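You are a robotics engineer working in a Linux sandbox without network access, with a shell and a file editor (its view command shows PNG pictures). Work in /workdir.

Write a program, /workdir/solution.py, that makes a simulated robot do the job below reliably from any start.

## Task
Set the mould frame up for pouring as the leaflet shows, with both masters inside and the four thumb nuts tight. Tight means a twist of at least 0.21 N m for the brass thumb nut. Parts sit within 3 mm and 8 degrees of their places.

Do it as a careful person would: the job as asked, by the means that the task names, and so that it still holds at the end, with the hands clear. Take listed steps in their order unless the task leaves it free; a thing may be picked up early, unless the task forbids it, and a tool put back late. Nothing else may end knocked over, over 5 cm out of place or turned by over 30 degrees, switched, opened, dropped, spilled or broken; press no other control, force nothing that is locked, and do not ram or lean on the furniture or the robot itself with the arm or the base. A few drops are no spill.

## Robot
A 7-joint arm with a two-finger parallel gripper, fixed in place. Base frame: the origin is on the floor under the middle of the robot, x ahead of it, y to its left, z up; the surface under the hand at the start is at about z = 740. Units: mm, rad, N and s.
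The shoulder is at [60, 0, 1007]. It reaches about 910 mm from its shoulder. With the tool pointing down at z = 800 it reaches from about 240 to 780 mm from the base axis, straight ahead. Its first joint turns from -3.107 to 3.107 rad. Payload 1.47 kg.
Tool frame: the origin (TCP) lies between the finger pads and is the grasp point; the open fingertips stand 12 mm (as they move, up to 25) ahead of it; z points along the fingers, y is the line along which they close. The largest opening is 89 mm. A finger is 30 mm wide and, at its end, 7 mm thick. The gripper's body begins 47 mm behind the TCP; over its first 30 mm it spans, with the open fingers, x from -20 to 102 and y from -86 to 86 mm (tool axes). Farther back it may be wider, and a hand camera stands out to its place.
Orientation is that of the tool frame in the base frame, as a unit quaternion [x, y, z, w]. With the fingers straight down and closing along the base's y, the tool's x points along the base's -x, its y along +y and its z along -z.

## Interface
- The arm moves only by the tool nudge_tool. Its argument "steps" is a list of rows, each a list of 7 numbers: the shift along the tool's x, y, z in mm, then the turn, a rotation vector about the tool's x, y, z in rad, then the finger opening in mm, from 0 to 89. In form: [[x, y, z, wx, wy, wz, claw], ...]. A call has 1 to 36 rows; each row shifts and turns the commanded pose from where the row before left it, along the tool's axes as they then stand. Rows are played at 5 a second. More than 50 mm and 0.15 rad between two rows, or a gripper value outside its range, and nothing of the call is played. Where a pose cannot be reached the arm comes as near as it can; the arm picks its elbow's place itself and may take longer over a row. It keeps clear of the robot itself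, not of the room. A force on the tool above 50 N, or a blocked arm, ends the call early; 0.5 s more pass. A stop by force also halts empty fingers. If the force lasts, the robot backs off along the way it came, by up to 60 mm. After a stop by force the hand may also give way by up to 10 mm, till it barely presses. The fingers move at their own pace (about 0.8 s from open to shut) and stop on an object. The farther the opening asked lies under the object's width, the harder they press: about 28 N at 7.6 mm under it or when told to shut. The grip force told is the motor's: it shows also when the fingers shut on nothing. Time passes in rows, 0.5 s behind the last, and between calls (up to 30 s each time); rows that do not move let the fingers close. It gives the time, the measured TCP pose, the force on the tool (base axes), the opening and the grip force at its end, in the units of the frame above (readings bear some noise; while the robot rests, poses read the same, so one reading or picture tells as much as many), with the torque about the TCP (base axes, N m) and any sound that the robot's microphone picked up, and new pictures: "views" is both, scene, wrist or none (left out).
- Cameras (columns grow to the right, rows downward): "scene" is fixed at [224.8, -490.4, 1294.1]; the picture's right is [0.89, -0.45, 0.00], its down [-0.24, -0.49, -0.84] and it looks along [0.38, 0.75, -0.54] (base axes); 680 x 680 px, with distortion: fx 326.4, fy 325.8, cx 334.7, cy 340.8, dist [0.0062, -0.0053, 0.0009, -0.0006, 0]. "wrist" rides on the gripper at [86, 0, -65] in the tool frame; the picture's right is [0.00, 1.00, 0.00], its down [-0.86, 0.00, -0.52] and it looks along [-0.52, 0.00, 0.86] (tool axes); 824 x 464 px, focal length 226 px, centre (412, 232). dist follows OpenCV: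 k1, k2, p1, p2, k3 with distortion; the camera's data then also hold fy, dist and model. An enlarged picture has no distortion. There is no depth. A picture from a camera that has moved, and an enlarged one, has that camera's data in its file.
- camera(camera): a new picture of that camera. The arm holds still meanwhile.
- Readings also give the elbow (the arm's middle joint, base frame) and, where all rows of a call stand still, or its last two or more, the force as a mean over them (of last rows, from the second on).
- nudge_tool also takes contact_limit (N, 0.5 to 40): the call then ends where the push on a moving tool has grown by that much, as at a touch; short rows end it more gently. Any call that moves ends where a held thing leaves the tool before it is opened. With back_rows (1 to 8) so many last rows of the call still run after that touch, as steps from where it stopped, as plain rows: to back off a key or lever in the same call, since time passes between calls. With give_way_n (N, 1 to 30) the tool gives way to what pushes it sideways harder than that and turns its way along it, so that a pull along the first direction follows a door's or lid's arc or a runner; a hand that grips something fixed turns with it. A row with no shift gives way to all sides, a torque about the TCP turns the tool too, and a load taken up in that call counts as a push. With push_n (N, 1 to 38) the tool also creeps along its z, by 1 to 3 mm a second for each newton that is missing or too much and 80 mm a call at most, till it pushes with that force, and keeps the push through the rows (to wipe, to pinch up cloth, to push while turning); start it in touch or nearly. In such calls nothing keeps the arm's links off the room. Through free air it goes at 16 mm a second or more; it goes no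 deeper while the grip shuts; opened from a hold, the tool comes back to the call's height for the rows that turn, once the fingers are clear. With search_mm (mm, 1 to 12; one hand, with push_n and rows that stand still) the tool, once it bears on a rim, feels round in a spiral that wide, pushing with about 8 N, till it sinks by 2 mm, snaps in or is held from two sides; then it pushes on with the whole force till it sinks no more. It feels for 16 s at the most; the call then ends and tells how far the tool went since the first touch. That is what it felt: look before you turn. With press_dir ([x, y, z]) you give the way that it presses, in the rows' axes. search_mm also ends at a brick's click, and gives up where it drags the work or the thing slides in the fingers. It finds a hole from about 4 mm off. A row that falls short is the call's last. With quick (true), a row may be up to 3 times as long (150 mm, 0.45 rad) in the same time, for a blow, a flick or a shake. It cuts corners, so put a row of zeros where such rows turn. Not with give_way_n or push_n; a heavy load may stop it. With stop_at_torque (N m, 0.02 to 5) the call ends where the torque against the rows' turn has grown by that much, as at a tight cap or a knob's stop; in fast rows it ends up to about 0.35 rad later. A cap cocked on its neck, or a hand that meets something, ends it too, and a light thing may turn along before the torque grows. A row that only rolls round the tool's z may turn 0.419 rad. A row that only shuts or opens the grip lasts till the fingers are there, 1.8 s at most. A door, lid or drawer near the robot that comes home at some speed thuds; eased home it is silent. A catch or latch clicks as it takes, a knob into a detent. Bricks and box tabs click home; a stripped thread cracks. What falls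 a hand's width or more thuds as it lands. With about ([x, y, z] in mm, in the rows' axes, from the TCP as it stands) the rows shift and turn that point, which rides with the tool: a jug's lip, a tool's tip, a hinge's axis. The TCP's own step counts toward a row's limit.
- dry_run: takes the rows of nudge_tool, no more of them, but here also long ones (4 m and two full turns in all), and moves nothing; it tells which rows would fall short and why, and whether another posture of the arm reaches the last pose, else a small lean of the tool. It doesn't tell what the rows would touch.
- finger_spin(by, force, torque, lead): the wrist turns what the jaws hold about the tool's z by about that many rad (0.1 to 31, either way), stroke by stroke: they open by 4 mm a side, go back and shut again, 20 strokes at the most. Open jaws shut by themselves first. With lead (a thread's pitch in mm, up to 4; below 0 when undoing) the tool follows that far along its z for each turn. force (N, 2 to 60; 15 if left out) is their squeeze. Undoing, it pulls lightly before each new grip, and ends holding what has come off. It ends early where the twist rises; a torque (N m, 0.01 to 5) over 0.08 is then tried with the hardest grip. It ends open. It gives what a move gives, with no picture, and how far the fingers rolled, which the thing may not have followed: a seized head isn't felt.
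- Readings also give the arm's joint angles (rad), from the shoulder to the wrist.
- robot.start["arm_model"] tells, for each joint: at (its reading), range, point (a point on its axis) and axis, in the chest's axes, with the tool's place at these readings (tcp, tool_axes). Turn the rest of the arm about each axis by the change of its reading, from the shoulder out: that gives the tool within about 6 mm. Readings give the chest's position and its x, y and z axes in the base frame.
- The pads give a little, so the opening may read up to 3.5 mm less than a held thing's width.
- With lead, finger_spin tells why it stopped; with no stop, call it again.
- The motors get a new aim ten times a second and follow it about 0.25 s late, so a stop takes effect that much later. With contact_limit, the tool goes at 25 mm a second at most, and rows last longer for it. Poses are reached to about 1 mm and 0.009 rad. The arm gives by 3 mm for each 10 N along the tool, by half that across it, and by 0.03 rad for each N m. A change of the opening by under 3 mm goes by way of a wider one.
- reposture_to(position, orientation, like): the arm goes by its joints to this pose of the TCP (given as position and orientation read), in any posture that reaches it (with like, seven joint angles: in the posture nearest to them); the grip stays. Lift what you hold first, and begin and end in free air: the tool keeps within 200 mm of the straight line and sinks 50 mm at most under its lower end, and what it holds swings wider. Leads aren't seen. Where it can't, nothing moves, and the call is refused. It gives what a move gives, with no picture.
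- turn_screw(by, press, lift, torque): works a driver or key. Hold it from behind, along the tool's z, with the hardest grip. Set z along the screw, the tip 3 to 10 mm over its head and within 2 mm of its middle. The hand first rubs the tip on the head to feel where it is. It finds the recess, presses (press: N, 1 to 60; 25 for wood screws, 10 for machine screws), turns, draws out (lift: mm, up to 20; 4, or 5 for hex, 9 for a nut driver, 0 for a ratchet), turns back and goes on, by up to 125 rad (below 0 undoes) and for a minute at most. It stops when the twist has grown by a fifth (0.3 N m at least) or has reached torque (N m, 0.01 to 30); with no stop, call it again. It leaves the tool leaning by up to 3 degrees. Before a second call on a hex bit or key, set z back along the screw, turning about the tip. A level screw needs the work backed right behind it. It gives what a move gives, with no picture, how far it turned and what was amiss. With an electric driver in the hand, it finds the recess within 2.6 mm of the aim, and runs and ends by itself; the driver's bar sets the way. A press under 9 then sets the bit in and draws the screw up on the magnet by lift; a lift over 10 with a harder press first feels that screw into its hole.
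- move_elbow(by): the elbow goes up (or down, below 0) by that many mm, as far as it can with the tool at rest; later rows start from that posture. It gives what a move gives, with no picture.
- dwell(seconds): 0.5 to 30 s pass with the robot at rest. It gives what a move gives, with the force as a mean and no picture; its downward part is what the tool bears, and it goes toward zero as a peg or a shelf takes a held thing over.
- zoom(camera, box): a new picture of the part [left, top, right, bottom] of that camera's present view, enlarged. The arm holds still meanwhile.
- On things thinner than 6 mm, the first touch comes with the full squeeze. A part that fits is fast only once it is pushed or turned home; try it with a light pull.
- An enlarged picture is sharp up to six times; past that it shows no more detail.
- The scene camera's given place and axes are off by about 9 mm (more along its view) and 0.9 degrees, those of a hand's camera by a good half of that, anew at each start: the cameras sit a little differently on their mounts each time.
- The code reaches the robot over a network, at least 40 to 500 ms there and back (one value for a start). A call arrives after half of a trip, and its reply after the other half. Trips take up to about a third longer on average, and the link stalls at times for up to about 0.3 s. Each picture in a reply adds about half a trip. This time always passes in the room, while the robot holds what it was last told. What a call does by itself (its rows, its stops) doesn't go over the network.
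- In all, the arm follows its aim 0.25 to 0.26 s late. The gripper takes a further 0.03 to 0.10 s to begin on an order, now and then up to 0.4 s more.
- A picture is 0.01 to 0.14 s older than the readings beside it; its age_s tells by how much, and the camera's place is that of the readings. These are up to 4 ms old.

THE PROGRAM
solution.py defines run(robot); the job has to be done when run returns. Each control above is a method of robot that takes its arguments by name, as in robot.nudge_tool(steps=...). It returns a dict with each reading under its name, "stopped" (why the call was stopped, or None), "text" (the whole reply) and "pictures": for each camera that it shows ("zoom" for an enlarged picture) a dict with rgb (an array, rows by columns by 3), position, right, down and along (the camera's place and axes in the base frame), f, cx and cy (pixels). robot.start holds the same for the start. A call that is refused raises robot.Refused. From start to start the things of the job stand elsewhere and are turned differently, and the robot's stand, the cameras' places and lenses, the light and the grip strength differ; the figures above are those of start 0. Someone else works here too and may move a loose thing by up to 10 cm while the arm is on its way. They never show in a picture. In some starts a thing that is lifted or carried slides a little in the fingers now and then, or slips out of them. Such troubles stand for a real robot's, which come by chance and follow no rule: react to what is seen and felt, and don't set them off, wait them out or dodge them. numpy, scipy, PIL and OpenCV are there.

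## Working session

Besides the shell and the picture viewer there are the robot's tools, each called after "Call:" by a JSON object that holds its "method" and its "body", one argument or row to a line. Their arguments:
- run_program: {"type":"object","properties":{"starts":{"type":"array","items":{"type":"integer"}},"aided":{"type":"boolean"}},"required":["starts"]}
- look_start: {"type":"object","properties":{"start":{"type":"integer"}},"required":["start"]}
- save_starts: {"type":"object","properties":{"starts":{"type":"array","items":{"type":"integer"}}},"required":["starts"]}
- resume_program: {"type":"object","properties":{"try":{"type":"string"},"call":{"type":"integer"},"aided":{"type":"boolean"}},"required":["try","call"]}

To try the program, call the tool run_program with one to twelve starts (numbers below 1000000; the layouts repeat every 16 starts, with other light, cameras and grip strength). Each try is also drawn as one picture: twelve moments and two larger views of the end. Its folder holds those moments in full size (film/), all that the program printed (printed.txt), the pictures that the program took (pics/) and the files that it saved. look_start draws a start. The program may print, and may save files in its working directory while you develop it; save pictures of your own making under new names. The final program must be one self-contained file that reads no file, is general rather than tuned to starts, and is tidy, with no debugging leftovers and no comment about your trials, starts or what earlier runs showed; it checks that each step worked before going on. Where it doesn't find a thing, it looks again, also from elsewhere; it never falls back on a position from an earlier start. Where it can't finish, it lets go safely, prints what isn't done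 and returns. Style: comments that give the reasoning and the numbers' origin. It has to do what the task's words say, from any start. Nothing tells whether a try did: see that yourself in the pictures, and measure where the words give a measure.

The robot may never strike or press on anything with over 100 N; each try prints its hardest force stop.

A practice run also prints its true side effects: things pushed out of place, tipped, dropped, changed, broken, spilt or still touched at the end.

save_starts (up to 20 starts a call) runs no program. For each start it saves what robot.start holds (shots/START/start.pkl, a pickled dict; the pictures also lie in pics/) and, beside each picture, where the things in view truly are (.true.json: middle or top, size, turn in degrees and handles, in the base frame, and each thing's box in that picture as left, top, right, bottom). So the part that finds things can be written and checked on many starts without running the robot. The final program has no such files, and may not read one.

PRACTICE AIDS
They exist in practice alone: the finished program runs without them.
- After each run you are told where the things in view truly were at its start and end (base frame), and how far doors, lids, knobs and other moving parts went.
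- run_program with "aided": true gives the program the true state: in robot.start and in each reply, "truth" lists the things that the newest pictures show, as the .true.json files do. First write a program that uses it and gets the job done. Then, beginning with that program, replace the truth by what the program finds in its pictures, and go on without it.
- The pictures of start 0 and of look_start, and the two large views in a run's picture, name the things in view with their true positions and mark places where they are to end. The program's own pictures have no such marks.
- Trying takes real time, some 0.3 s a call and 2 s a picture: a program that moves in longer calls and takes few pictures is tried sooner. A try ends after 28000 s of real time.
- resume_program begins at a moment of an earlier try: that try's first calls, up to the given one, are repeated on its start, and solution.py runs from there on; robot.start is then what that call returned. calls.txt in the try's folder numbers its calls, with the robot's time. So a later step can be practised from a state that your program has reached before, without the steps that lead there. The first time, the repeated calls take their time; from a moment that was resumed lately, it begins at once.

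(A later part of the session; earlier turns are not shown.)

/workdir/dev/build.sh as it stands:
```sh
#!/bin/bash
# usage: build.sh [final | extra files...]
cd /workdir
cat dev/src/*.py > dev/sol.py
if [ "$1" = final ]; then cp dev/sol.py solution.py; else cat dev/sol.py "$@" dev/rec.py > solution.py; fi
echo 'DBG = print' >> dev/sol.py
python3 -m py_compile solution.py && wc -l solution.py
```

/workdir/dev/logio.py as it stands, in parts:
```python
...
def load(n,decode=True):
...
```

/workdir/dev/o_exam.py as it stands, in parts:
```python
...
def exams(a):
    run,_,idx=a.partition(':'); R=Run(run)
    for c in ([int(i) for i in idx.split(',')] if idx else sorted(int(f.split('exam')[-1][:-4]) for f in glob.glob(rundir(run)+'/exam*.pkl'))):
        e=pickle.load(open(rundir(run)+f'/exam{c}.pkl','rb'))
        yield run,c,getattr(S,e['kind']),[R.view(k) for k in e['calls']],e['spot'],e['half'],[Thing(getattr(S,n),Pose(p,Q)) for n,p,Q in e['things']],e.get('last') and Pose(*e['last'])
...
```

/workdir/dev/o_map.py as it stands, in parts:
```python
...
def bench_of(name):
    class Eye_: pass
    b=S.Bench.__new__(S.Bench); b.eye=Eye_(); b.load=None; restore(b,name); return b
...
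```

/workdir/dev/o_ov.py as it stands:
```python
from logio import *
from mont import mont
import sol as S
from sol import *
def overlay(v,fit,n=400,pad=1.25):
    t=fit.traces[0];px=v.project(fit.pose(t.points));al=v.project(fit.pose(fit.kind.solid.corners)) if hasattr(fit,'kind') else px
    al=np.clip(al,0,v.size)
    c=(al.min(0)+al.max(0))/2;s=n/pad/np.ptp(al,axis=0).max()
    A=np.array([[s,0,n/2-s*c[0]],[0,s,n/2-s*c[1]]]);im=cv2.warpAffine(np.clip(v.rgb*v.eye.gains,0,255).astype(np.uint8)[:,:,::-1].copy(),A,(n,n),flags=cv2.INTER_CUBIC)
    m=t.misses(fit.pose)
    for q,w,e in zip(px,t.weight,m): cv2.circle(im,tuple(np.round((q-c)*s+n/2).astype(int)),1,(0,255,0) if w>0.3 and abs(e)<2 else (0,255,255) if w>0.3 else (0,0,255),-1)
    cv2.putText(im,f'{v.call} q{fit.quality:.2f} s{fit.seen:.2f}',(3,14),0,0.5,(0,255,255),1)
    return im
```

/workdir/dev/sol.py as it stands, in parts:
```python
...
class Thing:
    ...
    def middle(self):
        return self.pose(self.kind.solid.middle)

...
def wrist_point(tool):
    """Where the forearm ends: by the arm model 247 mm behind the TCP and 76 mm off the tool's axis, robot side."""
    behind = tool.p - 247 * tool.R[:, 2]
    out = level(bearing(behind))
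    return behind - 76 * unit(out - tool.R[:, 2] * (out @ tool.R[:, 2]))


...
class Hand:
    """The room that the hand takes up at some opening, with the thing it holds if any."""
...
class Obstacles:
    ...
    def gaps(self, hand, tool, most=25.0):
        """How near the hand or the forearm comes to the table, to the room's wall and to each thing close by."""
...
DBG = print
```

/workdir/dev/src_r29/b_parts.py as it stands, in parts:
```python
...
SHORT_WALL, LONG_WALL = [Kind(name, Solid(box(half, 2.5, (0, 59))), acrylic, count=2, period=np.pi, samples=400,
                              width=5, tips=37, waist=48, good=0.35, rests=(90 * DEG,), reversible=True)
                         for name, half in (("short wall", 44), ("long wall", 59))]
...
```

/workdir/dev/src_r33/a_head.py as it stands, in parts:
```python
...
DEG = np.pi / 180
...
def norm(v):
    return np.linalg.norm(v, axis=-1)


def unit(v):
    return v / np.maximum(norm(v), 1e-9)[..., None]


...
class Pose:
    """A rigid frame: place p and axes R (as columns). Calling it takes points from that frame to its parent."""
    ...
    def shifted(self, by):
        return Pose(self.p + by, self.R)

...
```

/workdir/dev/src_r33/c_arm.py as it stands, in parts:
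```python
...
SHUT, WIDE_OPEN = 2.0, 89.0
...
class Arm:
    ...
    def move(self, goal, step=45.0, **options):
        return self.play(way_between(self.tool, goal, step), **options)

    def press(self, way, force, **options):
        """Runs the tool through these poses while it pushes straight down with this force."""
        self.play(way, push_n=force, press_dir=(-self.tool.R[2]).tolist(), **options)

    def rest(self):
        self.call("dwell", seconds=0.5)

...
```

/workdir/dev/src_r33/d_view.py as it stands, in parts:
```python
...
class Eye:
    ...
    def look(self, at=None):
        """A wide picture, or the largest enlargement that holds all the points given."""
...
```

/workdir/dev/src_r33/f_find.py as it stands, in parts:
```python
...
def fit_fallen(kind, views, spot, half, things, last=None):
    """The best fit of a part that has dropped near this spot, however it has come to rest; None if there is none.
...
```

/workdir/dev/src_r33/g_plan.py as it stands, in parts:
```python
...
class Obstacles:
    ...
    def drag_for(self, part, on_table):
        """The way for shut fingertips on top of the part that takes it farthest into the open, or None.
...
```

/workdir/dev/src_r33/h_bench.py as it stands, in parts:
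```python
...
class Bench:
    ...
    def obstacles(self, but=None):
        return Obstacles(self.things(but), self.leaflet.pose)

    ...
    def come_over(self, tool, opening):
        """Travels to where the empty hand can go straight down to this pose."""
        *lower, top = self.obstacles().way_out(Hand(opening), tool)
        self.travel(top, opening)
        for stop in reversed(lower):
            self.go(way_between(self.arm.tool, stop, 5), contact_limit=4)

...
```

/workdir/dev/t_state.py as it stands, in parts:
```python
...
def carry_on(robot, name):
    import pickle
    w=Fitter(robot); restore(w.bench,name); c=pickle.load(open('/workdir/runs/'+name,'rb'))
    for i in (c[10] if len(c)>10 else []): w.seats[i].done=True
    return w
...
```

```bash
cd /workdir/dev; cat o_log.py o_pic.py o_true.py; export OMP_NUM_THREADS=1; python3 o_log.py 33_1 562 568 | cut -c1-230;  python3 o_log.py 33_1 625 630 | cut -c1-230; python3 o_log.py 33_7 692 697 | cut -c1-230; python3 o_log.py 33_2 672 677 | cut -c1-230
```

```text
import sys; from logio import *
L=load(sys.argv[1],False)
for i in range(int(sys.argv[2]),min(len(L),int(sys.argv[3])+1)):
    n,kw,r=L[i]
    if 'position' in r: print(i,n[:6],len(kw.get('steps',[])),{k:v for k,v in kw.items() if k not in('steps','press_dir','seconds')},r['t'],r['position'],r.get('mean force',r['force']),r['torque'],r['grip_width'],r['grasp_force'],(r['stopped'] or '')[:60],[l for l in r['text'].split('\n') if 'sound' in l or 'hear' in l] or '')
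    else: print(i,n)
import sys; from logio import *; from mont import mont
ims=[]
for a in sys.argv[3:]:
    run,idx=a.split(':'); L=load(run,False)
    for i in map(int,idx.split(',')):
        while not L[i][2].get('pictures'): i-=1
        p=list(L[i][2]['pictures'].values())[-1]; im=cv2.imdecode(p['jpg'],1); im=cv2.resize(im,(824,464),interpolation=cv2.INTER_AREA); cv2.putText(im,f'{run}:{i}',(5,22),0,0.8,(0,255,255),2); ims.append(im)
mont(ims,'/tmp/m.png',int(sys.argv[1]),float(sys.argv[2]))
"""o_true.py run word a b: truth of things with that word, where it changes between calls a and b"""
import sys; from logio import *
L=load(sys.argv[1],False); seen=[]
for i in range(int(sys.argv[3]),min(int(sys.argv[4]),len(L))):
    for t in (L[i][2].get('truth') or []):
        if sys.argv[2] in t['name'] and 'centre' in t and not any(np.linalg.norm(np.array(t['centre'])-s)<1.5 for s in seen):
            seen.append(np.array(t['centre'])); print(i,t['name'][:12],*[t.get(k) for k in('centre','tilt','yaw')])
562 nudge_ 13 {} 841.5 [432.0, 235.7, 885.2] [0.4, 0.7, 0.4] [0.02, -0.02, -0.02] 1.2 0.0  
563 nudge_ 20 {'contact_limit': 4} 846.3 [430.6, 233.9, 789.4] [0.7, -0.3, 0.1] [0.0, 0.03, -0.03] 1.2 0.3  
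564 nudge_ 7 {'contact_limit': 2} 848.8 [430.7, 234.1, 782.8] [0.6, 0.3, 0.9] [-0.02, -0.01, -0.04] 1.2 0.1 stopped in row 7: the force on the tool changed by as much a 
565 nudge_ 27 {'push_n': 3} 854.9 [347.0, 150.1, 764.7] [2.4, 1.1, 2.6] [0.01, -0.01, -0.03] 1.2 0.0  
566 nudge_ 5 {} 856.8 [345.8, 149.7, 882.9] [0.5, 0.2, -0.1] [-0.04, -0.01, -0.01] 1.2 0.0  
567 nudge_ 2 {} 858.0 [305.5, 192.9, 888.7] [0.1, -0.9, 0.0] [-0.05, -0.01, -0.07] 1.2 0.2  
568 dwell 0 {} 859.2 [306.0, 192.8, 888.8] [0.15, 0.18, 0.06] [0.01, 0.01, -0.01] 1.2 0.1  
625 nudge_ 2 {} 955.2 [423.3, 236.6, 883.6] [0.2, -0.2, 0.0] [0.0, -0.03, 0.0] 1.5 0.1  
626 nudge_ 19 {'contact_limit': 4} 959.8 [423.5, 238.5, 792.2] [0.1, -0.8, 0.3] [-0.01, -0.01, 0.01] 1.5 0.0  
627 nudge_ 7 {'contact_limit': 2} 962.0 [422.7, 239.1, 786.6] [0.4, -0.1, 1.4] [0.0, -0.01, 0.0] 1.5 0.0 stopped in row 7: the force on the tool changed by as much a 
628 nudge_ 25 {'push_n': 3} 967.7 [367.6, 144.5, 767.6] [-0.5, -0.5, 0.1] [0.02, -0.03, -0.03] 1.5 0.1  
629 nudge_ 5 {} 969.6 [366.7, 144.9, 886.8] [0.4, 1.2, 0.5] [-0.02, 0.01, 0.03] 1.5 0.0  
630 nudge_ 2 {} 970.8 [319.0, 190.0, 887.6] [-0.9, 1.2, -0.9] [-0.03, -0.03, 0.03] 1.5 0.2  
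692 nudge_ 24 {} 960.1 [549.8, 362.4, 884.4] [0.0, 0.3, -0.2] [0.02, -0.02, -0.02] 0.8 0.1  
693 nudge_ 17 {'contact_limit': 4} 964.0 [550.2, 360.2, 800.8] [0.4, -0.6, -0.1] [-0.02, -0.02, 0.01] 0.8 0.0  
694 nudge_ 6 {'contact_limit': 2} 966.0 [550.0, 361.2, 796.1] [0.1, -0.2, -0.3] [-0.03, 0.02, 0.01] 0.8 0.0 stopped in row 6: the force on the tool changed by as much a 
695 nudge_ 28 {'push_n': 3} 972.2 [658.5, 298.2, 764.6] [0.9, 0.4, -0.9] [0.0, 0.01, -0.02] 0.8 0.1  
696 nudge_ 5 {} 973.9 [658.0, 299.0, 886.8] [-0.5, 0.0, 0.4] [0.02, 0.03, 0.02] 0.8 0.0  
697 nudge_ 2 {} 974.9 [618.3, 368.2, 885.0] [-0.4, -0.3, 0.3] [0.07, 0.03, 0.01] 0.8 0.1  
672 nudge_ 16 {} 1041.0 [443.6, -183.7, 884.2] [0.1, 0.5, 0.6] [0.0, -0.01, -0.02] 1.2 0.0  
673 nudge_ 20 {'contact_limit': 4} 1045.7 [444.7, -182.3, 788.8] [0.1, -0.7, -0.4] [0.0, -0.01, 0.03] 1.2 0.1  
674 nudge_ 8 {'contact_limit': 2} 1048.0 [442.9, -182.4, 781.5] [-0.2, -0.3, -0.7] [-0.02, -0.01, 0.03] 1.2 0.2  
675 nudge_ 29 {'push_n': 3} 1054.6 [313.4, -183.0, 769.5] [1.9, -0.9, 2.7] [-0.03, -0.06, -0.02] 1.4 0.0  
676 nudge_ 5 {} 1056.3 [311.3, -182.1, 883.6] [1.1, -0.2, -0.3] [0.0, 0.0, -0.02] 1.2 0.1  
677 nudge_ 2 {} 1057.5 [319.3, -113.0, 890.2] [0.3, -0.1, 0.6] [-0.04, 0.02, 0.02] 1.2 0.2  
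```

```bash
cd /workdir/dev; export OMP_NUM_THREADS=1; N=260 timeout 500 python3 o_exam.py 33_1:561,624,641 33_7:691,773 -raw | cut -c1-100
```

```text
33_1 561 short wall None 0 s
33_1 624 short wall None 0 s
33_1 641 short wall None 0 s
33_7 691 long wall None 0 s
33_7 773 long wall None 0 s
```

View /tmp/m.png

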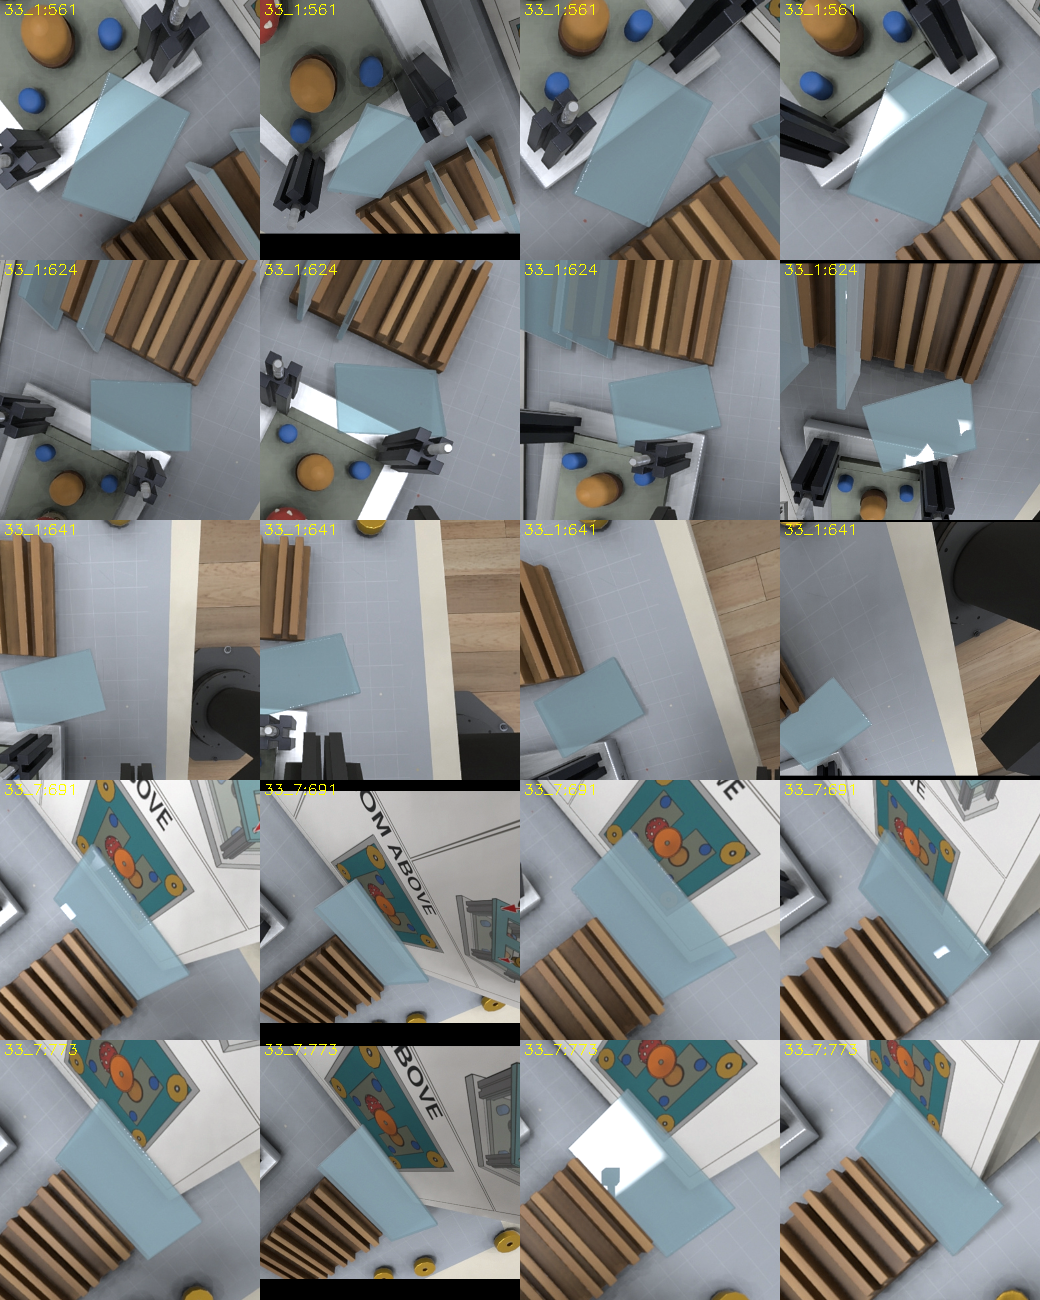

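```bash
cd /workdir; cat dev/t_state.py; ls runs/033_start1/state5* runs/033_start7/state69*; cat > dev/t_tmp.py <<'E'
def run(robot):
    w = carry_on(robot, '033_start1/state561.pkl'); arm, bench = w.arm, w.bench
    part = [t for t in bench.loose if t.kind is SHORT_WALL][0]
    def true():
        c = [t for t in arm.reply['truth'] if 'short' in t['name']]
        t = min(c, key=lambda t: norm(np.array(t['centre']) - part.middle)); return np.array(t['centre']), t['yaw']
    way = bench.obstacles(part).drag_for(part, lambda spot: True)
    d = unit(way[-1].p - way[0].p)
    bench.come_over(way[0], SHUT); bench.eye.look(); arm.rest()
    arm.move(way[0].shifted(6 * Z), 5, contact_limit=4)
    off = way[0].p - true()[0]
    for force, step, wait, sign in ((3, 5, 2, 1), (3, 2, 6, -1), (6, 5, 6, 1), (6, 2, 6, -1), (10, 3, 6, 1), (10, 3, 6, -1), (6, 2, 6, 1), (6, 2, 6, 1), (6, 2, 6, 1)):
        c, yaw = true(); t0 = Pose(c + off, way[0].R)
        arm.move(t0.shifted(6 * Z), 5); arm.move(t0.shifted(-4 * Z), 1.2, contact_limit=2)
        t0 = arm.tool
        arm.press([t0] * wait + [t0.shifted(sign * d * s) for s in np.arange(step, 20.1, step)], force)
        DBG(force, step, wait, 'tool', (arm.tool.p - t0.p).round(1), 'wall', (true()[0] - c).round(1), round(true()[1] - yaw), arm.force)
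        arm.move(arm.tool.shifted(8 * Z))
E
dev/build.sh dev/t_state.py dev/t_tmp.py
```

```text
def dump(b, name='cal.pkl'):
    import pickle; e=b.eye
    pickle.dump((e.mount.p,e.mount.R,b.base.pose.p,b.base.pose.yaw,b.leaflet.pose.p,b.leaflet.pose.yaw,e.gains,[(t.kind.name,t.pose.p,t.pose.R) for t in b.loose],[(t.kind.name,t.pose.p,t.pose.R) for t in b.fitted],e.offset),open(name,'wb'))
def restore(b, name):
    import pickle; c=pickle.load(open('/workdir/runs/'+name,'rb')); K={k.name:k for k in globals().values() if isinstance(k,Kind)}
    b.eye.mount=Pose(c[0],c[1]); b.base=Thing(BASE,upright(c[2],c[3])); b.leaflet=Thing(LEAFLET,upright(c[4],c[5])); b.eye.gains=c[6]
    b.loose,b.fitted=[[Thing(K[n],Pose(p,R)) for n,p,R in l] for l in c[7:9]]
    b.stood=[t.pose.p for t in b.loose]+[b.leaflet.pose((-250,s,0)) for s in (-300,300)]
    if len(c)>9: b.eye.offsets=[c[9]]*30
def brief(arm):
    r=arm.reply
    return ' | '.join(l for l in r['text'].split('\n') if not l.startswith(('chest','elbow','joint','orient','grasp_f')))
def carry_on(robot, name):
    import pickle
    w=Fitter(robot); restore(w.bench,name); c=pickle.load(open('/workdir/runs/'+name,'rb'))
    for i in (c[10] if len(c)>10 else []): w.seats[i].done=True
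    return w
def finish(w, n=99):
    for seat in [s for s in w.seats if not s.done][:n]: w.fill(seat)
runs/033_start1/state503.pkl
runs/033_start1/state561.pkl
runs/033_start7/state691.pkl
2251 solution.py
```

Call:
{"method": "resume_program", "body": {
  "try": "033_start1",
  "call": 561,
  "aided": true
}}

```text
start 1: the program ran to its end; ended at 916 s after 43 calls; force stops 0; side effects: none; picture: runs/034_start1/film.png
truly, at the start (base frame, mm): mould frame base middle [380.0, 338.0, 788.0], turned -51.0 degrees; toadstool master middle [320.0, 206.0, 762.0], turned -157.0 degrees; acorn master middle [404.0, 99.0, 762.0], turned -170.0 degrees; blue register key middle [533.0, 96.0, 751.0], turned -42.0 degrees; blue register key middle [539.0, 0.0, 751.0], turned 60.0 degrees; blue register key middle [377.0, 158.0, 751.0], turned -4.0 degrees; blue register key middle [712.0, 155.0, 751.0], turned 43.0 degrees; slotted corner post middle [138.0, 525.0, 770.0], turned 142.0 degrees; slotted corner post middle [124.0, 350.0, 770.0], turned -167.0 degrees; slotted corner post middle [90.0, 398.0, 770.0], turned 46.0 degrees; slotted corner post middle [229.0, 294.0, 770.0], turned -65.0 degrees; short acrylic wall middle [466.0, 162.0, 778.0], turned -51.0 degrees; short acrylic wall middle [495.0, 185.0, 778.0], turned -51.0 degrees; long acrylic wall middle [523.0, 209.0, 778.0], turned -51.0 degrees; long acrylic wall middle [552.0, 232.0, 778.0], turned -51.0 degrees; teal top plate middle [201.0, 431.0, 758.0], turned -43.0 degrees
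truly, at the end (base frame, mm): mould frame base middle [380.0, 338.0, 788.0], turned -51.0 degrees; toadstool master middle [366.0, 355.0, 779.0], turned -47.0 degrees; acorn master middle [395.0, 320.0, 779.0], turned -151.0 degrees; blue register key middle [382.0, 288.0, 768.0], turned 89.0 degrees; blue register key middle [378.0, 388.0, 768.0], turned 159.0 degrees; blue register key middle [331.0, 350.0, 768.0], turned -36.0 degrees; blue register key middle [429.0, 326.0, 768.0], turned -28.0 degrees; slotted corner post middle [460.0, 320.0, 787.0], turned 131.0 degrees; slotted corner post middle [378.0, 420.0, 787.0], turned -139.0 degrees; slotted corner post middle [381.0, 256.0, 787.0], turned 41.0 degrees; slotted corner post middle [300.0, 356.0, 787.0], turned -142.0 degrees; short acrylic wall middle [339.0, 388.0, 787.0], turned 39.0 degrees; short acrylic wall middle [456.0, 262.0, 756.0], turned 92.0 degrees; long acrylic wall middle [532.0, 203.0, 778.0], turned -46.0 degrees; long acrylic wall middle [558.0, 228.0, 778.0], turned -46.0 degrees; teal top plate middle [201.0, 431.0, 758.0], turned -43.0 degrees
0 troubles
```

```bash
cd /workdir; cat runs/034*/out.txt | cut -c1-200
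```

```text
  10 3 5 2 tool [-14.8 -14.5  -1.9] wall [-13.  -9.   5.] 9 [0.2 0.1 1.3]
  14 3 2 6 tool [13.8 12.9 -0.3] wall [13. 11.  0.] 0 [ 0.5 -0.9  2.4]
  18 6 5 6 tool [-14.4 -14.2  -4.3] wall [-8. -9.  6.] 7 [ 0.2 -0.3  0.8]
  22 6 2 6 tool [15.2 12.5 -2.7] wall [16.  7.  4.] -2 [-0.7 -3.7  6.7]
  26 10 3 6 tool [ -9.9 -11.   -3.9] wall [-4. -7.  3.] 7 [2.7 0.3 8.3]
  30 10 3 6 tool [13.6 10.5 -2. ] wall [14.  6.  2.] 0 [-2.9 -6.4 12.9]
  34 6 2 6 tool [-13.5 -13.5  -6.2] wall [-1. -2.  0.] 1 [ 2.  -0.3  3.6]
  38 6 2 6 tool [-13.2 -13.2  -7.4] wall [ 0. -1.  0.] 1 [2.3 0.9 4.4]
  42 6 2 6 tool [-14.1 -15.   -6.6] wall [-1. -1.  1.] 1 [1.2 0.5 3.7]
```

```bash
cd /workdir/dev; export OMP_NUM_THREADS=1; N=260 timeout 500 python3 o_exam.py 33_7:773 -v | sed 's/array//g; s/np.float64//g' | cut -c1-200; python3 o_true.py 33_7 long 690 780; python3 o_true.py 33_9 short 500 700;  N=260 timeout 500 python3 o_exam.py 33_9:502,575,587,612 -raw >/dev/null
```

```text
     likely [544. 372. 773.] 149 0.81
     likely [543. 374. 771.] 151 0.8
     likely [537. 379. 776.] 152 0.79
     likely [550. 365. 771.] 30 0.79
     likely [546. 372. 769.] 146 0.79
     likely [533. 384. 773.] 151 0.78
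     fits (([539., 379., 779.]), 154, (0.2)) (([540., 373., 784.]), 90, (0.12)) (([531., 382., 777.]), 150, (0.11))
     fits (([539., 378., 780.]), 153, (0.21)) (([540., 373., 784.]), 89, (0.13)) (([545., 376., 774.]), 155, (0.12))
     fits (([539., 378., 780.]), 153, (0.21))
   examined long wall [526. 369. 740.] [538.7 378.5 780.3] 153 0.21 0.21 0.7
33_7 773 long wall None 3 s
690 long acrylic [291.0, 374.0, 787.0] 0 133.0
690 long acrylic [521.0, 388.0, 758.0] 55 137.0
695 long acrylic [531.0, 369.0, 752.0] 71 137.0
500 short acryli [545.0, 117.0, 775.0] 154 135.0
500 short acryli [526.0, 156.0, 778.0] 8 -45.0
513 short acryli [545.0, 117.0, 795.0] 154 135.0
514 short acryli [557.0, 105.0, 774.0] 153 137.0
521 short acryli [558.0, 104.0, 773.0] 153 136.0
523 short acryli [561.0, 105.0, 775.0] 160 133.0
523 short acryli [529.0, 159.0, 778.0] 0 -45.0
524 short acryli [528.0, 159.0, 798.0] 0 -45.0
525 short acryli [577.0, 116.0, 756.0] 90 135.0
525 short acryli [528.0, 159.0, 891.0] 0 -45.0
526 short acryli [580.0, 114.0, 755.0] 90 135.0
526 short acryli [531.0, 184.0, 785.0] 46 -44.0
```

View /tmp/m.png

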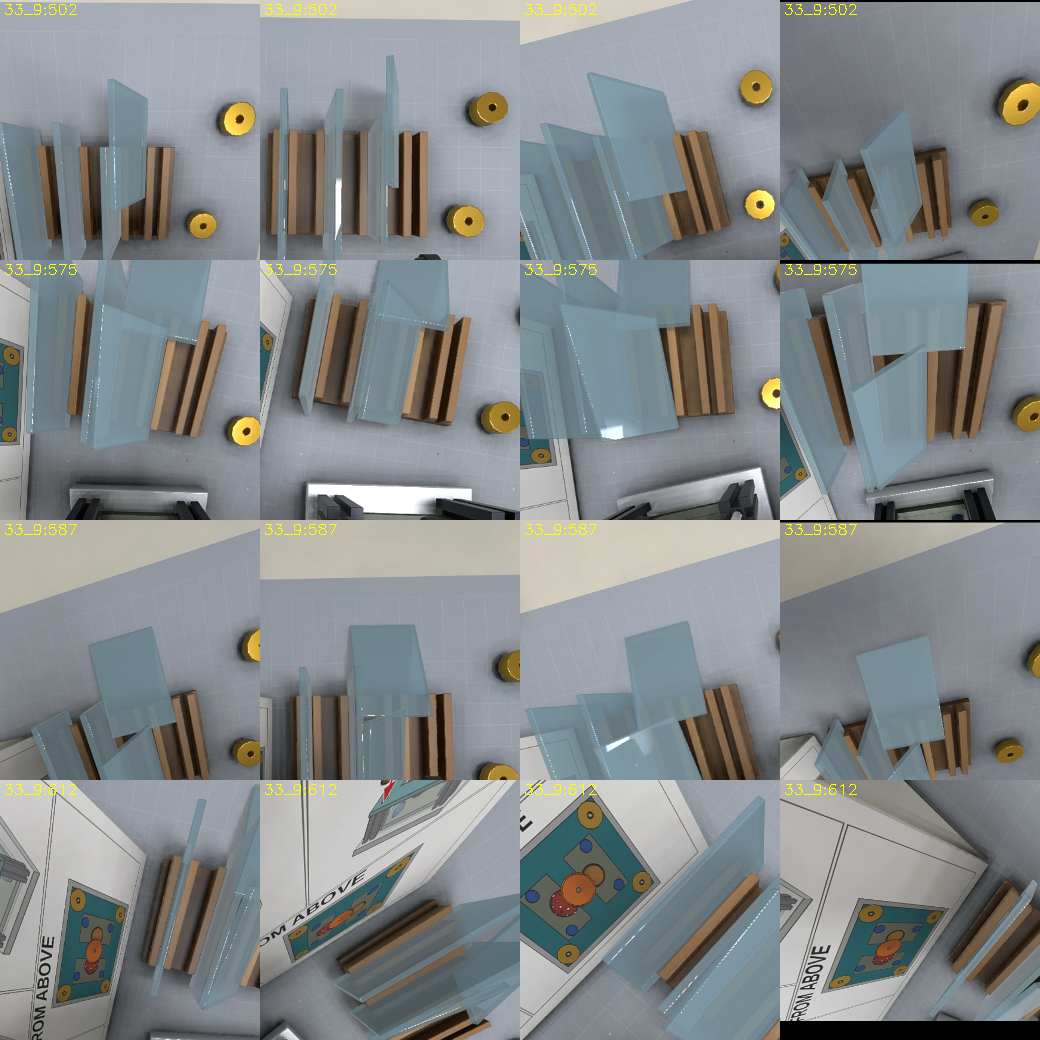

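```bash
cd /workdir/dev; export OMP_NUM_THREADS=1; cat > o_eval.py <<'E'
"""o_eval.py word[,word] runs... : fit_fallen against the truth of aided runs; prints only the wrong ones"""
import sys,glob,time,os; from o_exam import *; from logio import load
from multiprocessing import Pool
S.DBG=lambda *a:None
W={'blue key':'key','toadstool master':'toad','acorn master':'acorn','corner post':'post','short wall':'short','long wall':'long','top plate':'plate','thumb nut':'nut','funnel':'cone'}
def one(run):
    L=load(run,False); out=[]
    for run,c,kind,V,spot,half,things,last in exams(run):
        if sys.argv[1]!='all' and not any(w in kind.name for w in sys.argv[1].split(',')): continue
        tr={tuple(t['centre']):t for i in range(c-12,min(c+2,len(L))) for t in (L[i][2].get('truth') or []) if W[kind.name] in t['name'] and 'centre' in t}
        tr=[t for p,t in tr.items() if norm((np.array(p)-spot)[:2])<half-kind.radius*.6 and not any(th.kind is kind and norm(th.middle-p)<5 for th in things)]
        t0=time.time(); fit=S.fit_fallen(kind,V,spot,half,things,last); t0=time.time()-t0
        m=fit and fit.pose(kind.solid.middle); lean=fit and round(fit.pose.lean/DEG)
        t=min(tr,key=lambda t:norm(np.array(t['centre'])-(m if fit else spot))) if tr else None
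        if t is None: v='NOTRUTH' if fit else 'none'
        elif not fit: v='MISSED'
        else:
            d=abs(lean-t.get('tilt',0)); d=min(d,abs(180-lean-t.get('tilt',0))) if kind.period else d
            v='ok' if norm(m-t['centre'])<3 and d<9 else 'WRONG'
        out.append((v,f"{run}:{c} {kind.name} {v} {fit and (m.round(1).tolist(),lean,round(fit.quality,2))} true {t and (t['centre'],t.get('tilt'))}",t0))
    return out
if __name__=='__main__':
    runs=[f"{int(d[-1].split('_')[0])}_{d[-1].split('start')[1]}" for a in sys.argv[2:] for d in [g.split('/') for g in sorted(glob.glob(f'/workdir/runs/{int(a):03d}_start*'))]] if '_' not in sys.argv[2] else sys.argv[2:]
    R=sum(Pool(2).map(one,runs,1),[])
    for v,l,t in R:
        if v not in('ok','none'): print(l)
    print({v:sum(r[0]==v for r in R) for v in set(r[0] for r in R)},'mean s',round(np.mean([r[2] for r in R]),1))
E
timeout 570 python3 o_eval.py wall,nut,plate,funnel 29 32 33
```

```text
29_12:746 thumb nut NOTRUTH ([404.1, 459.6, 838.6], 0, 0.71) true None
29_12:783 thumb nut NOTRUTH ([403.9, 459.5, 838.7], 0, 0.66) true None
32_1:877 thumb nut NOTRUTH ([461.1, 58.4, 747.7], 0, 0.76) true None
32_12:757 thumb nut NOTRUTH ([534.5, 80.7, 747.3], 0, 0.7) true None
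32_14:815 short wall MISSED None true ([511.0, 202.0, 747.0], 99)
32_14:855 thumb nut NOTRUTH ([491.7, 140.2, 747.8], 0, 0.74) true None
32_4:680 long wall MISSED None true ([413.0, -230.0, 807.0], 90)
32_4:846 long wall WRONG ([516.9, -70.3, 784.9], 148, 0.51) true ([515.0, -65.0, 789.0], 43)
32_4:1003 top plate MISSED None true ([430.0, 73.0, 795.0], 41)
32_4:1015 top plate MISSED None true ([430.0, 73.0, 795.0], 41)
32_9:792 long wall WRONG ([564.2, 175.0, 777.5], 0, 0.55) true ([562.0, 172.0, 778.0], 8)
32_9:851 long wall MISSED None true ([582.0, 184.0, 779.0], 45)
33_1:833 thumb nut NOTRUTH ([608.2, 19.6, 747.4], 0, 0.78) true None
33_12:668 thumb nut NOTRUTH ([534.8, 81.8, 747.3], 0, 0.73) true None
33_12:789 funnel NOTRUTH ([362.7, 692.9, 752.9], 69, 0.83) true None
33_2:963 thumb nut NOTRUTH ([484.9, -186.1, 742.4], 0, 0.78) true None
33_2:1062 thumb nut NOTRUTH ([495.7, -134.3, 831.8], 180, 0.84) true None
33_2:1079 thumb nut NOTRUTH ([495.9, -134.2, 831.8], 180, 0.77) true None
33_2:1180 thumb nut NOTRUTH ([536.1, -227.4, 746.8], 180, 0.84) true None
33_4:592 thumb nut NOTRUTH ([398.0, -28.6, 827.5], 0, 0.58) true None
33_4:668 thumb nut NOTRUTH ([464.4, -419.1, 747.6], 0, 0.81) true None
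33_4:761 thumb nut NOTRUTH ([505.9, 23.4, 836.8], 0, 0.66) true None
33_4:779 thumb nut NOTRUTH ([506.0, 23.4, 836.6], 0, 0.66) true None
33_7:773 long wall MISSED None true ([531.0, 369.0, 752.0], 71)
33_7:810 long wall MISSED None true ([531.0, 369.0, 752.0], 71)
33_7:902 thumb nut NOTRUTH ([247.9, 421.3, 838.5], 0, 0.6) true None
33_7:974 thumb nut NOTRUTH ([605.0, 272.0, 747.4], 0, 0.81) true None
33_7:1061 funnel NOTRUTH ([150.7, 694.5, 752.7], 68, 0.85) true None
33_7:1125 funnel NOTRUTH ([150.6, 694.4, 753.3], 69, 0.86) true None
33_9:575 short wall MISSED None true ([531.0, 185.0, 785.0], 46)
33_9:587 short wall MISSED None true ([580.0, 114.0, 755.0], 90)
33_9:599 short wall MISSED None true ([531.0, 185.0, 785.0], 46)
33_9:612 short wall NOTRUTH ([594.2, 202.6, 777.0], 173, 0.82) true None
33_9:677 short wall MISSED None true ([580.0, 114.0, 755.0], 90)
33_9:689 short wall MISSED None true ([531.0, 185.0, 785.0], 46)
33_9:725 short wall MISSED None true ([531.0, 185.0, 785.0], 46)
{'NOTRUTH': 21, 'none': 41, 'ok': 32, 'WRONG': 2, 'MISSED': 13} mean s 4.1
```

```bash
cd /workdir/dev; export OMP_NUM_THREADS=1; N=200 timeout 500 python3 o_exam.py 33_2:963,1117,1180 33_4:592,761 -v | sed 's/array//g; s/np.float64//g' | grep -v likely | cut -c1-200; python3 o_log.py 33_2 1183 1189 | cut -c1-200;  python3 o_log.py 33_7 934 941 | cut -c1-200; python3 o_log.py 33_7 1068 1073 | cut -c1-260; grep -E '^(118[0-9]| 93[0-9]| 94[01]|106[2-9]|107[0-3]) ' ../runs/033_start[27]/out.txt | cut -c18-170
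```

```text
     fits (([ 485., -186.,  742.]), 1, (0.8)) (([ 485., -186.,  743.]), 1, (0.78)) (([ 485., -186.,  747.]), 178, (0.68))
     fits (([ 485., -186.,  742.]), 1, (0.8)) (([ 485., -186.,  742.]), 2, (0.79)) (([ 485., -186.,  746.]), 177, (0.68))
     fits (([ 485., -186.,  742.]), 2, (0.79))
   examined thumb nut [ 481. -187.  740.] [ 484.9 -186.1  742.4] 0 0.78 0.78 1.0
33_2 963 thumb nut (([ 484.9, -186.1,  742.4]), 0, 0.78, 1.0) 6 s
     fits (([ 357., -400.,  753.]), 91, (0.56)) (([ 357., -400.,  753.]), 91, (0.55)) (([ 357., -400.,  753.]), 91, (0.55))
     fits (([ 357., -400.,  753.]), 91, (0.56)) (([ 357., -400.,  753.]), 91, (0.55)) (([ 357., -400.,  753.]), 91, (0.55))
     fits (([ 357., -400.,  753.]), 91, (0.56))
   examined thumb nut [ 357. -401.  740.] [ 356.8 -400.6  753. ] 90 0.54 0.54 1.0
33_2 1117 thumb nut None 4 s
     fits (([ 536., -227.,  747.]), 177, (0.83)) (([ 537., -226.,  748.]), 148, (0.71)) (([ 536., -228.,  747.]), 168, (0.66))
     fits (([ 536., -227.,  747.]), 177, (0.84)) (([ 536., -227.,  747.]), 178, (0.81)) (([ 537., -226.,  748.]), 152, (0.68))
     fits (([ 536., -227.,  747.]), 177, (0.84))
   examined thumb nut [ 536. -227.  740.] [ 536.1 -227.4  746.8] 180 0.84 0.84 0.77
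33_2 1180 thumb nut (([ 536.1, -227.4,  746.8]), 180, 0.84, 0.77) 5 s
     fits (([398., -29., 828.]), 1, (0.62)) (([398., -29., 828.]), 1, (0.62)) (([398., -29., 828.]), 1, (0.59))
     fits (([398., -29., 827.]), 1, (0.6)) (([398., -29., 827.]), 1, (0.59)) (([398., -29., 827.]), 1, (0.59))
     fits (([398., -29., 827.]), 1, (0.6))
   examined thumb nut [397. -30. 740.] [398.  -28.6 827.5] 0 0.58 0.58 1.0
33_4 592 thumb nut (([398. , -28.6, 827.5]), 0, 0.58, 1.0) 6 s
     fits (([506.,  23., 837.]), 1, (0.66)) (([506.,  23., 837.]), 1, (0.65)) (([506.,  23., 837.]), 1, (0.65))
     fits (([506.,  23., 837.]), 1, (0.68)) (([506.,  23., 837.]), 1, (0.68)) (([506.,  23., 837.]), 1, (0.67))
     fits (([506.,  23., 837.]), 1, (0.68))
   examined thumb nut [508.  24. 740.] [505.9  23.4 836.8] 0 0.66 0.66 1.0
33_4 761 thumb nut (([505.9,  23.4, 836.8]), 0, 0.66, 1.0) 6 s
1183 dwell 0 {} 2029.7 [524.5, -234.0, 787.4] [0.08, -0.18, 0.04] [0.03, -0.01, 0.0] 41.5 0.1  
1184 zoom
1185 nudge_ 4 {'contact_limit': 4} 2031.9 [525.0, -234.7, 772.1] [-1.0, 1.0, 2.4] [-0.02, 0.03, -0.03] 41.0 0.0 stopped in row 4: the force on the tool changed by as much a 
1186 nudge_ 1 {} 2032.9 [525.4, -235.3, 771.6] [-0.4, 0.3, 3.6] [-0.09, 0.0, -0.04] 41.6 0.1  
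1187 nudge_ 1 {} 2033.8 [524.8, -234.2, 771.9] [0.4, -1.6, 1.6] [-0.12, -0.01, -0.01] 41.9 1.2  
1188 nudge_ 1 {} 2035.9 [525.5, -233.5, 773.9] [-0.75, 0.45, 7.31] [0.07, -0.03, -0.01] 17.9 0.0  
1189 nudge_ 1 {} 2037.7 [525.2, -233.4, 774.0] [-0.02, 0.04, 0.33] [-0.01, 0.01, -0.03] 41.2 0.0  
934 nudge_ 5 {} 1448.0 [603.8, 273.5, 785.6] [0.9, -0.6, -0.1] [-0.02, -0.02, -0.04] 41.4 0.0  
935 dwell 0 {} 1449.1 [603.4, 273.2, 785.5] [-0.05, -0.13, -0.19] [0.02, 0.02, 0.01] 41.4 0.1  
936 zoom
937 nudge_ 4 {'contact_limit': 4} 1450.6 [607.3, 273.3, 767.7] [0.4, 0.4, 0.5] [0.0, 0.0, 0.01] 41.4 0.1  
938 nudge_ 1 {} 1451.3 [604.0, 272.4, 767.4] [-0.3, -0.3, -0.2] [0.03, 0.02, -0.03] 41.4 0.0  
939 nudge_ 1 {} 1452.1 [605.8, 271.8, 768.8] [-0.1, 0.5, -0.9] [-0.02, -0.01, 0.0] 41.4 0.1  
940 nudge_ 1 {} 1453.3 [605.4, 272.4, 768.8] [0.18, -0.01, 0.05] [0.02, 0.02, 0.0] 28.2 24.5  
941 nudge_ 3 {} 1454.5 [604.5, 271.7, 789.0] [-0.2, -0.5, 0.1] [-0.02, 0.01, -0.03] 21.6 1.7  
1068 nudge_ 17 {'contact_limit': 4} 1804.4 [147.6, 665.2, 812.6] [-0.2, -0.6, 0.7] [0.06, -0.01, -0.04] 52.7 0.0  
1069 nudge_ 1 {'contact_limit': 4} 1805.2 [146.9, 663.1, 813.6] [-0.7, 0.3, 0.7] [-0.02, 0.02, 0.02] 52.7 0.0  
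1070 nudge_ 1 {} 1806.0 [147.2, 664.3, 814.9] [-0.1, -0.3, 1.3] [0.02, -0.02, 0.0] 52.7 0.1  
1071 dwell 0 {} 1807.0 [147.2, 664.3, 814.7] [-0.02, 0.11, -0.08] [-0.03, 0.01, 0.0] 52.7 0.0  
1072 zoom
1073 nudge_ 8 {'contact_limit': 4} 1809.5 [151.0, 671.9, 796.9] [0.3, 0.6, -0.8] [-0.03, 0.03, -0.02] 52.7 0.0 stopped in row 8: the arm was blocked (forearm on something  
2/out.txt: 931 DROPPED thumb nut from [ 487. -164.  868.] in mould frame [ 94.  41. 127.]
2/out.txt: 931 TROUBLE the arm was stopped on its way: harness: the held thing left the tool | harness: the held thing left the tool 18.4
2/out.txt:1062      likely [ 495. -136.  835.] 63 0.65
2/out.txt:1062      likely [ 496. -133.  835.] 66 0.65
2/out.txt:1062      likely [ 498. -136.  833.] 85 0.65
2/out.txt:1062      likely [ 494. -136.  836.] 66 0.65
2/out.txt:1062      likely [ 499. -136.  831.] 117 0.65
2/out.txt:1062      likely [ 499. -136.  831.] 115 0.64
2/out.txt:1062      fits (array([ 496., -134.,  832.]), 179, np.float64(0.81)) (array([ 496., -134.,  832.]), 179, np.float64(0.81)) (array([ 496., -134.
2/out.txt:1062      fits (array([ 496., -134.,  832.]), 180, np.float64(0.82)) (array([ 496., -134.,  832.]), 179, np.float64(0.8)) (array([ 496., -134.,
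2/out.txt:1062      fits (array([ 496., -134.,  832.]), 180, np.float64(0.81))
2/out.txt:1062    examined thumb nut [ 495. -134.  740.] [ 495.7 -134.3  831.8] 180 0.83 0.83 0.7
2/out.txt:1062 state 16 t 1773.5
2/out.txt:1066 thumb nut [ 496. -134.  832.] seen [-1.2 -0.   0. ] 0.27 0.62 w 27.5 41.5 tilt 112 68 gap 2.8
2/out.txt:1180      likely [ 538. -226.  751.] 78 0.84
2/out.txt:1180      likely [ 536. -226.  752.] 87 0.84
2/out.txt:1180      likely [ 538. -226.  752.] 86 0.84
2/out.txt:1180      likely [ 534. -228.  753.] 89 0.83
2/out.txt:1180      likely [ 536. -225.  752.] 84 0.83
2/out.txt:1180      likely [ 535. -229.  752.] 89 0.83
2/out.txt:1180      fits (array([ 536., -227.,  747.]), 177, np.float64(0.82)) (array([ 536., -227.,  747.]), 178, np.float64(0.81)) (array([ 537., -226.
2/out.txt:1180      fits (array([ 536., -227.,  747.]), 177, np.float64(0.82)) (array([ 536., -227.,  747.]), 177, np.float64(0.81)) (array([ 537., -226.
2/out.txt:1180      fits (array([ 536., -227.,  747.]), 177, np.float64(0.81))
2/out.txt:1180    examined thumb nut [ 536. -227.  740.] [ 536.1 -227.4  746.8] 180 0.82 0.82 0.77
2/out.txt:1180 state 16 t 1990.0
2/out.txt:1184 thumb nut [ 536. -227.  747.] seen [0.7 0.2 0. ] 0.62 0.56 w 27.5 41.5 tilt 180 0 gap 1.4
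2/out.txt:1188    width 17.9 [-0.8  0.4  7.3] [0.4 0.5 3.1] 0.0 [-0.4  0.5 -0.1  2.   0.1  0.6  2.1]
2/out.txt:1189 TROUBLE the fingers did not close on the thumb nut |  41.2
2/out.txt:1189 GAVE UP thumb nut the fingers did not close on the thumb nut
7/out.txt: 932    base [-0.65 -0.45 -0.  ] 5 0.93 0.84
7/out.txt: 932    sits [-0.21 -0.44  1.76] 1.8 0.94 0.26
7/out.txt: 932 state 15 t 1443.9
7/out.txt: 936 thumb nut [606. 272. 747.] seen [-0.8  0.4  0. ] 0.68 1.0 w 27.5 41.5 tilt 0 0 gap 25.0
7/out.txt: 940    width 28.2 [ 0.2 -0.   0. ] [ 0.3 -0.2  0.5] 24.5 [ 0.3  0.7  0.2  1.6 -0.2  0.8  0.1]
7/out.txt: 941 TROUBLE the thumb nut has left the fingers |  21.6
7/out.txt:1066    relaxed [ 1.3 -0.3  0.   2.9 -0.  -0.6  0. ] None
7/out.txt:1072 funnel [151. 694. 753.] seen [-0.1 -0.6  0. ] 0.9 1.0 w 39.5 53.5 tilt 12 56 gap 19.9
7/out.txt:1073 TROUBLE the hand touched something on its way down to the funnel | stopped in row 8: the arm was blocked (f 52.7
```

View /tmp/m.png

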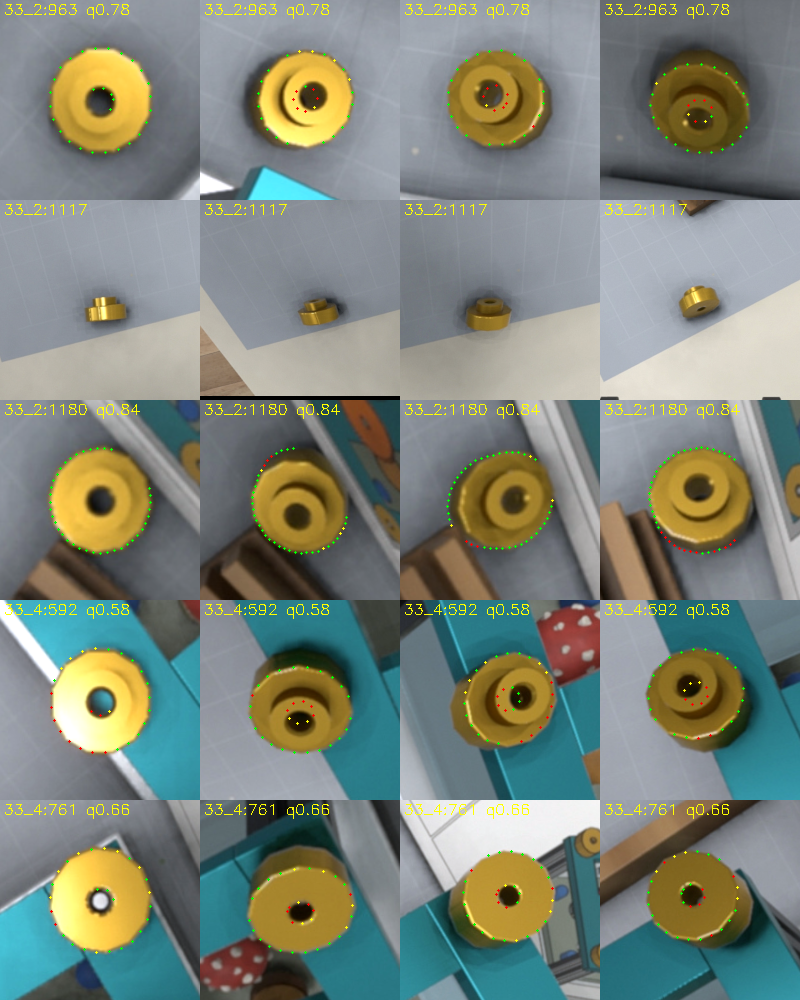

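```bash
cd /workdir/dev; export OMP_NUM_THREADS=1; cat o_map.py | head -30; python3 - <<'E'
from logio import *
import sol as S
from sol import *
from o_map import bench_of
L=load('33_7',False)
b=bench_of('033_start7/state1061.pkl')
for i in (1071,1073,1137):
    r=L[i][2]; print(r['stopped'],r['joint angles'],r['elbow'])
    t=Pose(r['position'],Rotation.from_quat(r['orientation']).as_matrix()); print(t.p,wrist_point(t).round(),b.obstacles().gaps(Hand(53),t).round())
print([(t['name'][:10],t.get('centre')) for t in L[1072][2]['truth']])
print([(t.kind.name,t.middle.round().tolist()) for t in b.loose]); print(b.leaflet.pose.p,b.leaflet.pose.yaw)
E
```

```text
from o_ov import *
import sys
exec(open('/workdir/dev/t_state.py').read())
class B: pass
def bench_of(name):
    class Eye_: pass
    b=S.Bench.__new__(S.Bench); b.eye=Eye_(); b.load=None; restore(b,name); return b
def draw(b,extra=(),n=700):
    im=np.full((n,n,3),255,np.uint8); s=n/1100
    def px(p): return np.stack([(550-p[...,1])*s,(1050-p[...,0])*s],-1).astype(np.int32)
    for t in b.things():
        for pc in t.kind.solid.pieces: cv2.polylines(im,[cv2.convexHull(px(t.pose(pc)))],True,(0,0,0) if t not in b.fitted else (0,130,0),1)
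        cv2.putText(im,t.kind.name.split()[-1][:4] if 'master' not in t.kind.name else t.kind.name[:4],tuple(int(v) for v in px(t.pose.p)+(5,-5)),0,0.35,(200,0,0),1)
    for pts in extra:
        for q in px(pts): cv2.circle(im,tuple(int(v) for v in q),1,(0,0,255),-1)
    cv2.circle(im,tuple(int(v) for v in px(SHOULDER)),5,(0,0,255),-1)
    return im
if __name__=='__main__':
    ims=[]
    for a in sys.argv[1:]:
        run,_,st=a.partition(':'); b=bench_of(rundir(run).split('/')[-1]+'/'+(st or 'cal')+'.pkl')
        print(a,'base in leaflet',b.leaflet.pose.inv()(b.base.pose.p),'leaf',b.leaflet.pose.p,b.leaflet.pose.yaw/DEG,'base yaw',b.base.pose.yaw/DEG)
        ims.append(draw(b))
    mont(ims,'/tmp/m.png',2)
None [1.267, 0.78, -0.03, 1.955, -0.7, -0.637, 0.091] [132.8, 229.8, 1177.8]
[147.2 664.3 814.7] [137. 422. 903.] [25. 25. 25. 25. 19. 25.]
stopped in row 8: the arm was blocked (forearm on something outside); the commanded pose is now the measured one [1.279, 0.862, -0.04, 1.906, -0.641, -0.7, 0.038] [138.4, 245.8, 1157.1]
[151.  671.9 796.9] [138. 427. 878.] [25. 25. 25. 25.  7. 25.]
stopped in row 5: the arm was blocked (forearm on something outside); the commanded pose is now the measured one [1.26, 0.841, -0.049, 1.936, -0.696, -0.735, 0.129] [138.2, 240.4, 1164.2]
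[153.  661.3 803.5] [142. 416. 884.] [25. 25. 25. 25. 25. 11. 25. 25.]
[('mould fram', [328.0, 406.0, 788.0]), ('toadstool ', [314.0, 422.0, 779.0]), ('acorn mast', [345.0, 390.0, 779.0]), ('blue regis', [335.0, 357.0, 768.0]), ('blue regis', [378.0, 399.0, 768.0]), ('blue regis', [323.0, 456.0, 768.0]), ('blue regis', [279.0, 414.0, 768.0]), ('slotted co', [319.0, 488.0, 787.0]), ('slotted co', [410.0, 395.0, 787.0]), ('slotted co', [247.0, 418.0, 787.0]), ('slotted co', [338.0, 324.0, 787.0]), ('short acry', [284.0, 453.0, 787.0]), ('short acry', [373.0, 360.0, 787.0]), ('long acryl', [292.0, 371.0, 787.0]), ('long acryl', [531.0, 369.0, 752.0]), ('teal top p', [329.0, 407.0, 821.0])]
[('cradle', [186.0, 552.0, 747.0]), ('thumb nut', [661.0, 406.0, 747.0]), ('thumb nut', [693.0, 324.0, 747.0]), ('wooden block', [231.0, 724.0, 755.0]), ('rack', [461.0, 298.0, 750.0]), ('funnel', [151.0, 694.0, 753.0])]
[407.68 500.09 740.  ] 0.8232035054084679
```

```bash
cd /workdir; ls runs/033_start7/film/ | tail -4; python3 -c "
import cv2,glob
f=sorted(glob.glob('runs/033_start7/film/*'))
im=cv2.imread('runs/033_start7/film.png');print(im.shape)
h=im.shape[0];cv2.imwrite('/tmp/m.png',cv2.resize(im[int(h*.55):],None,fx=.8,fy=.8,interpolation=cv2.INTER_AREA))"
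```

```text
08_1031s.png
09_1279s.png
10_1607s.png
11_1919s.png
(1000, 1280, 3)
```

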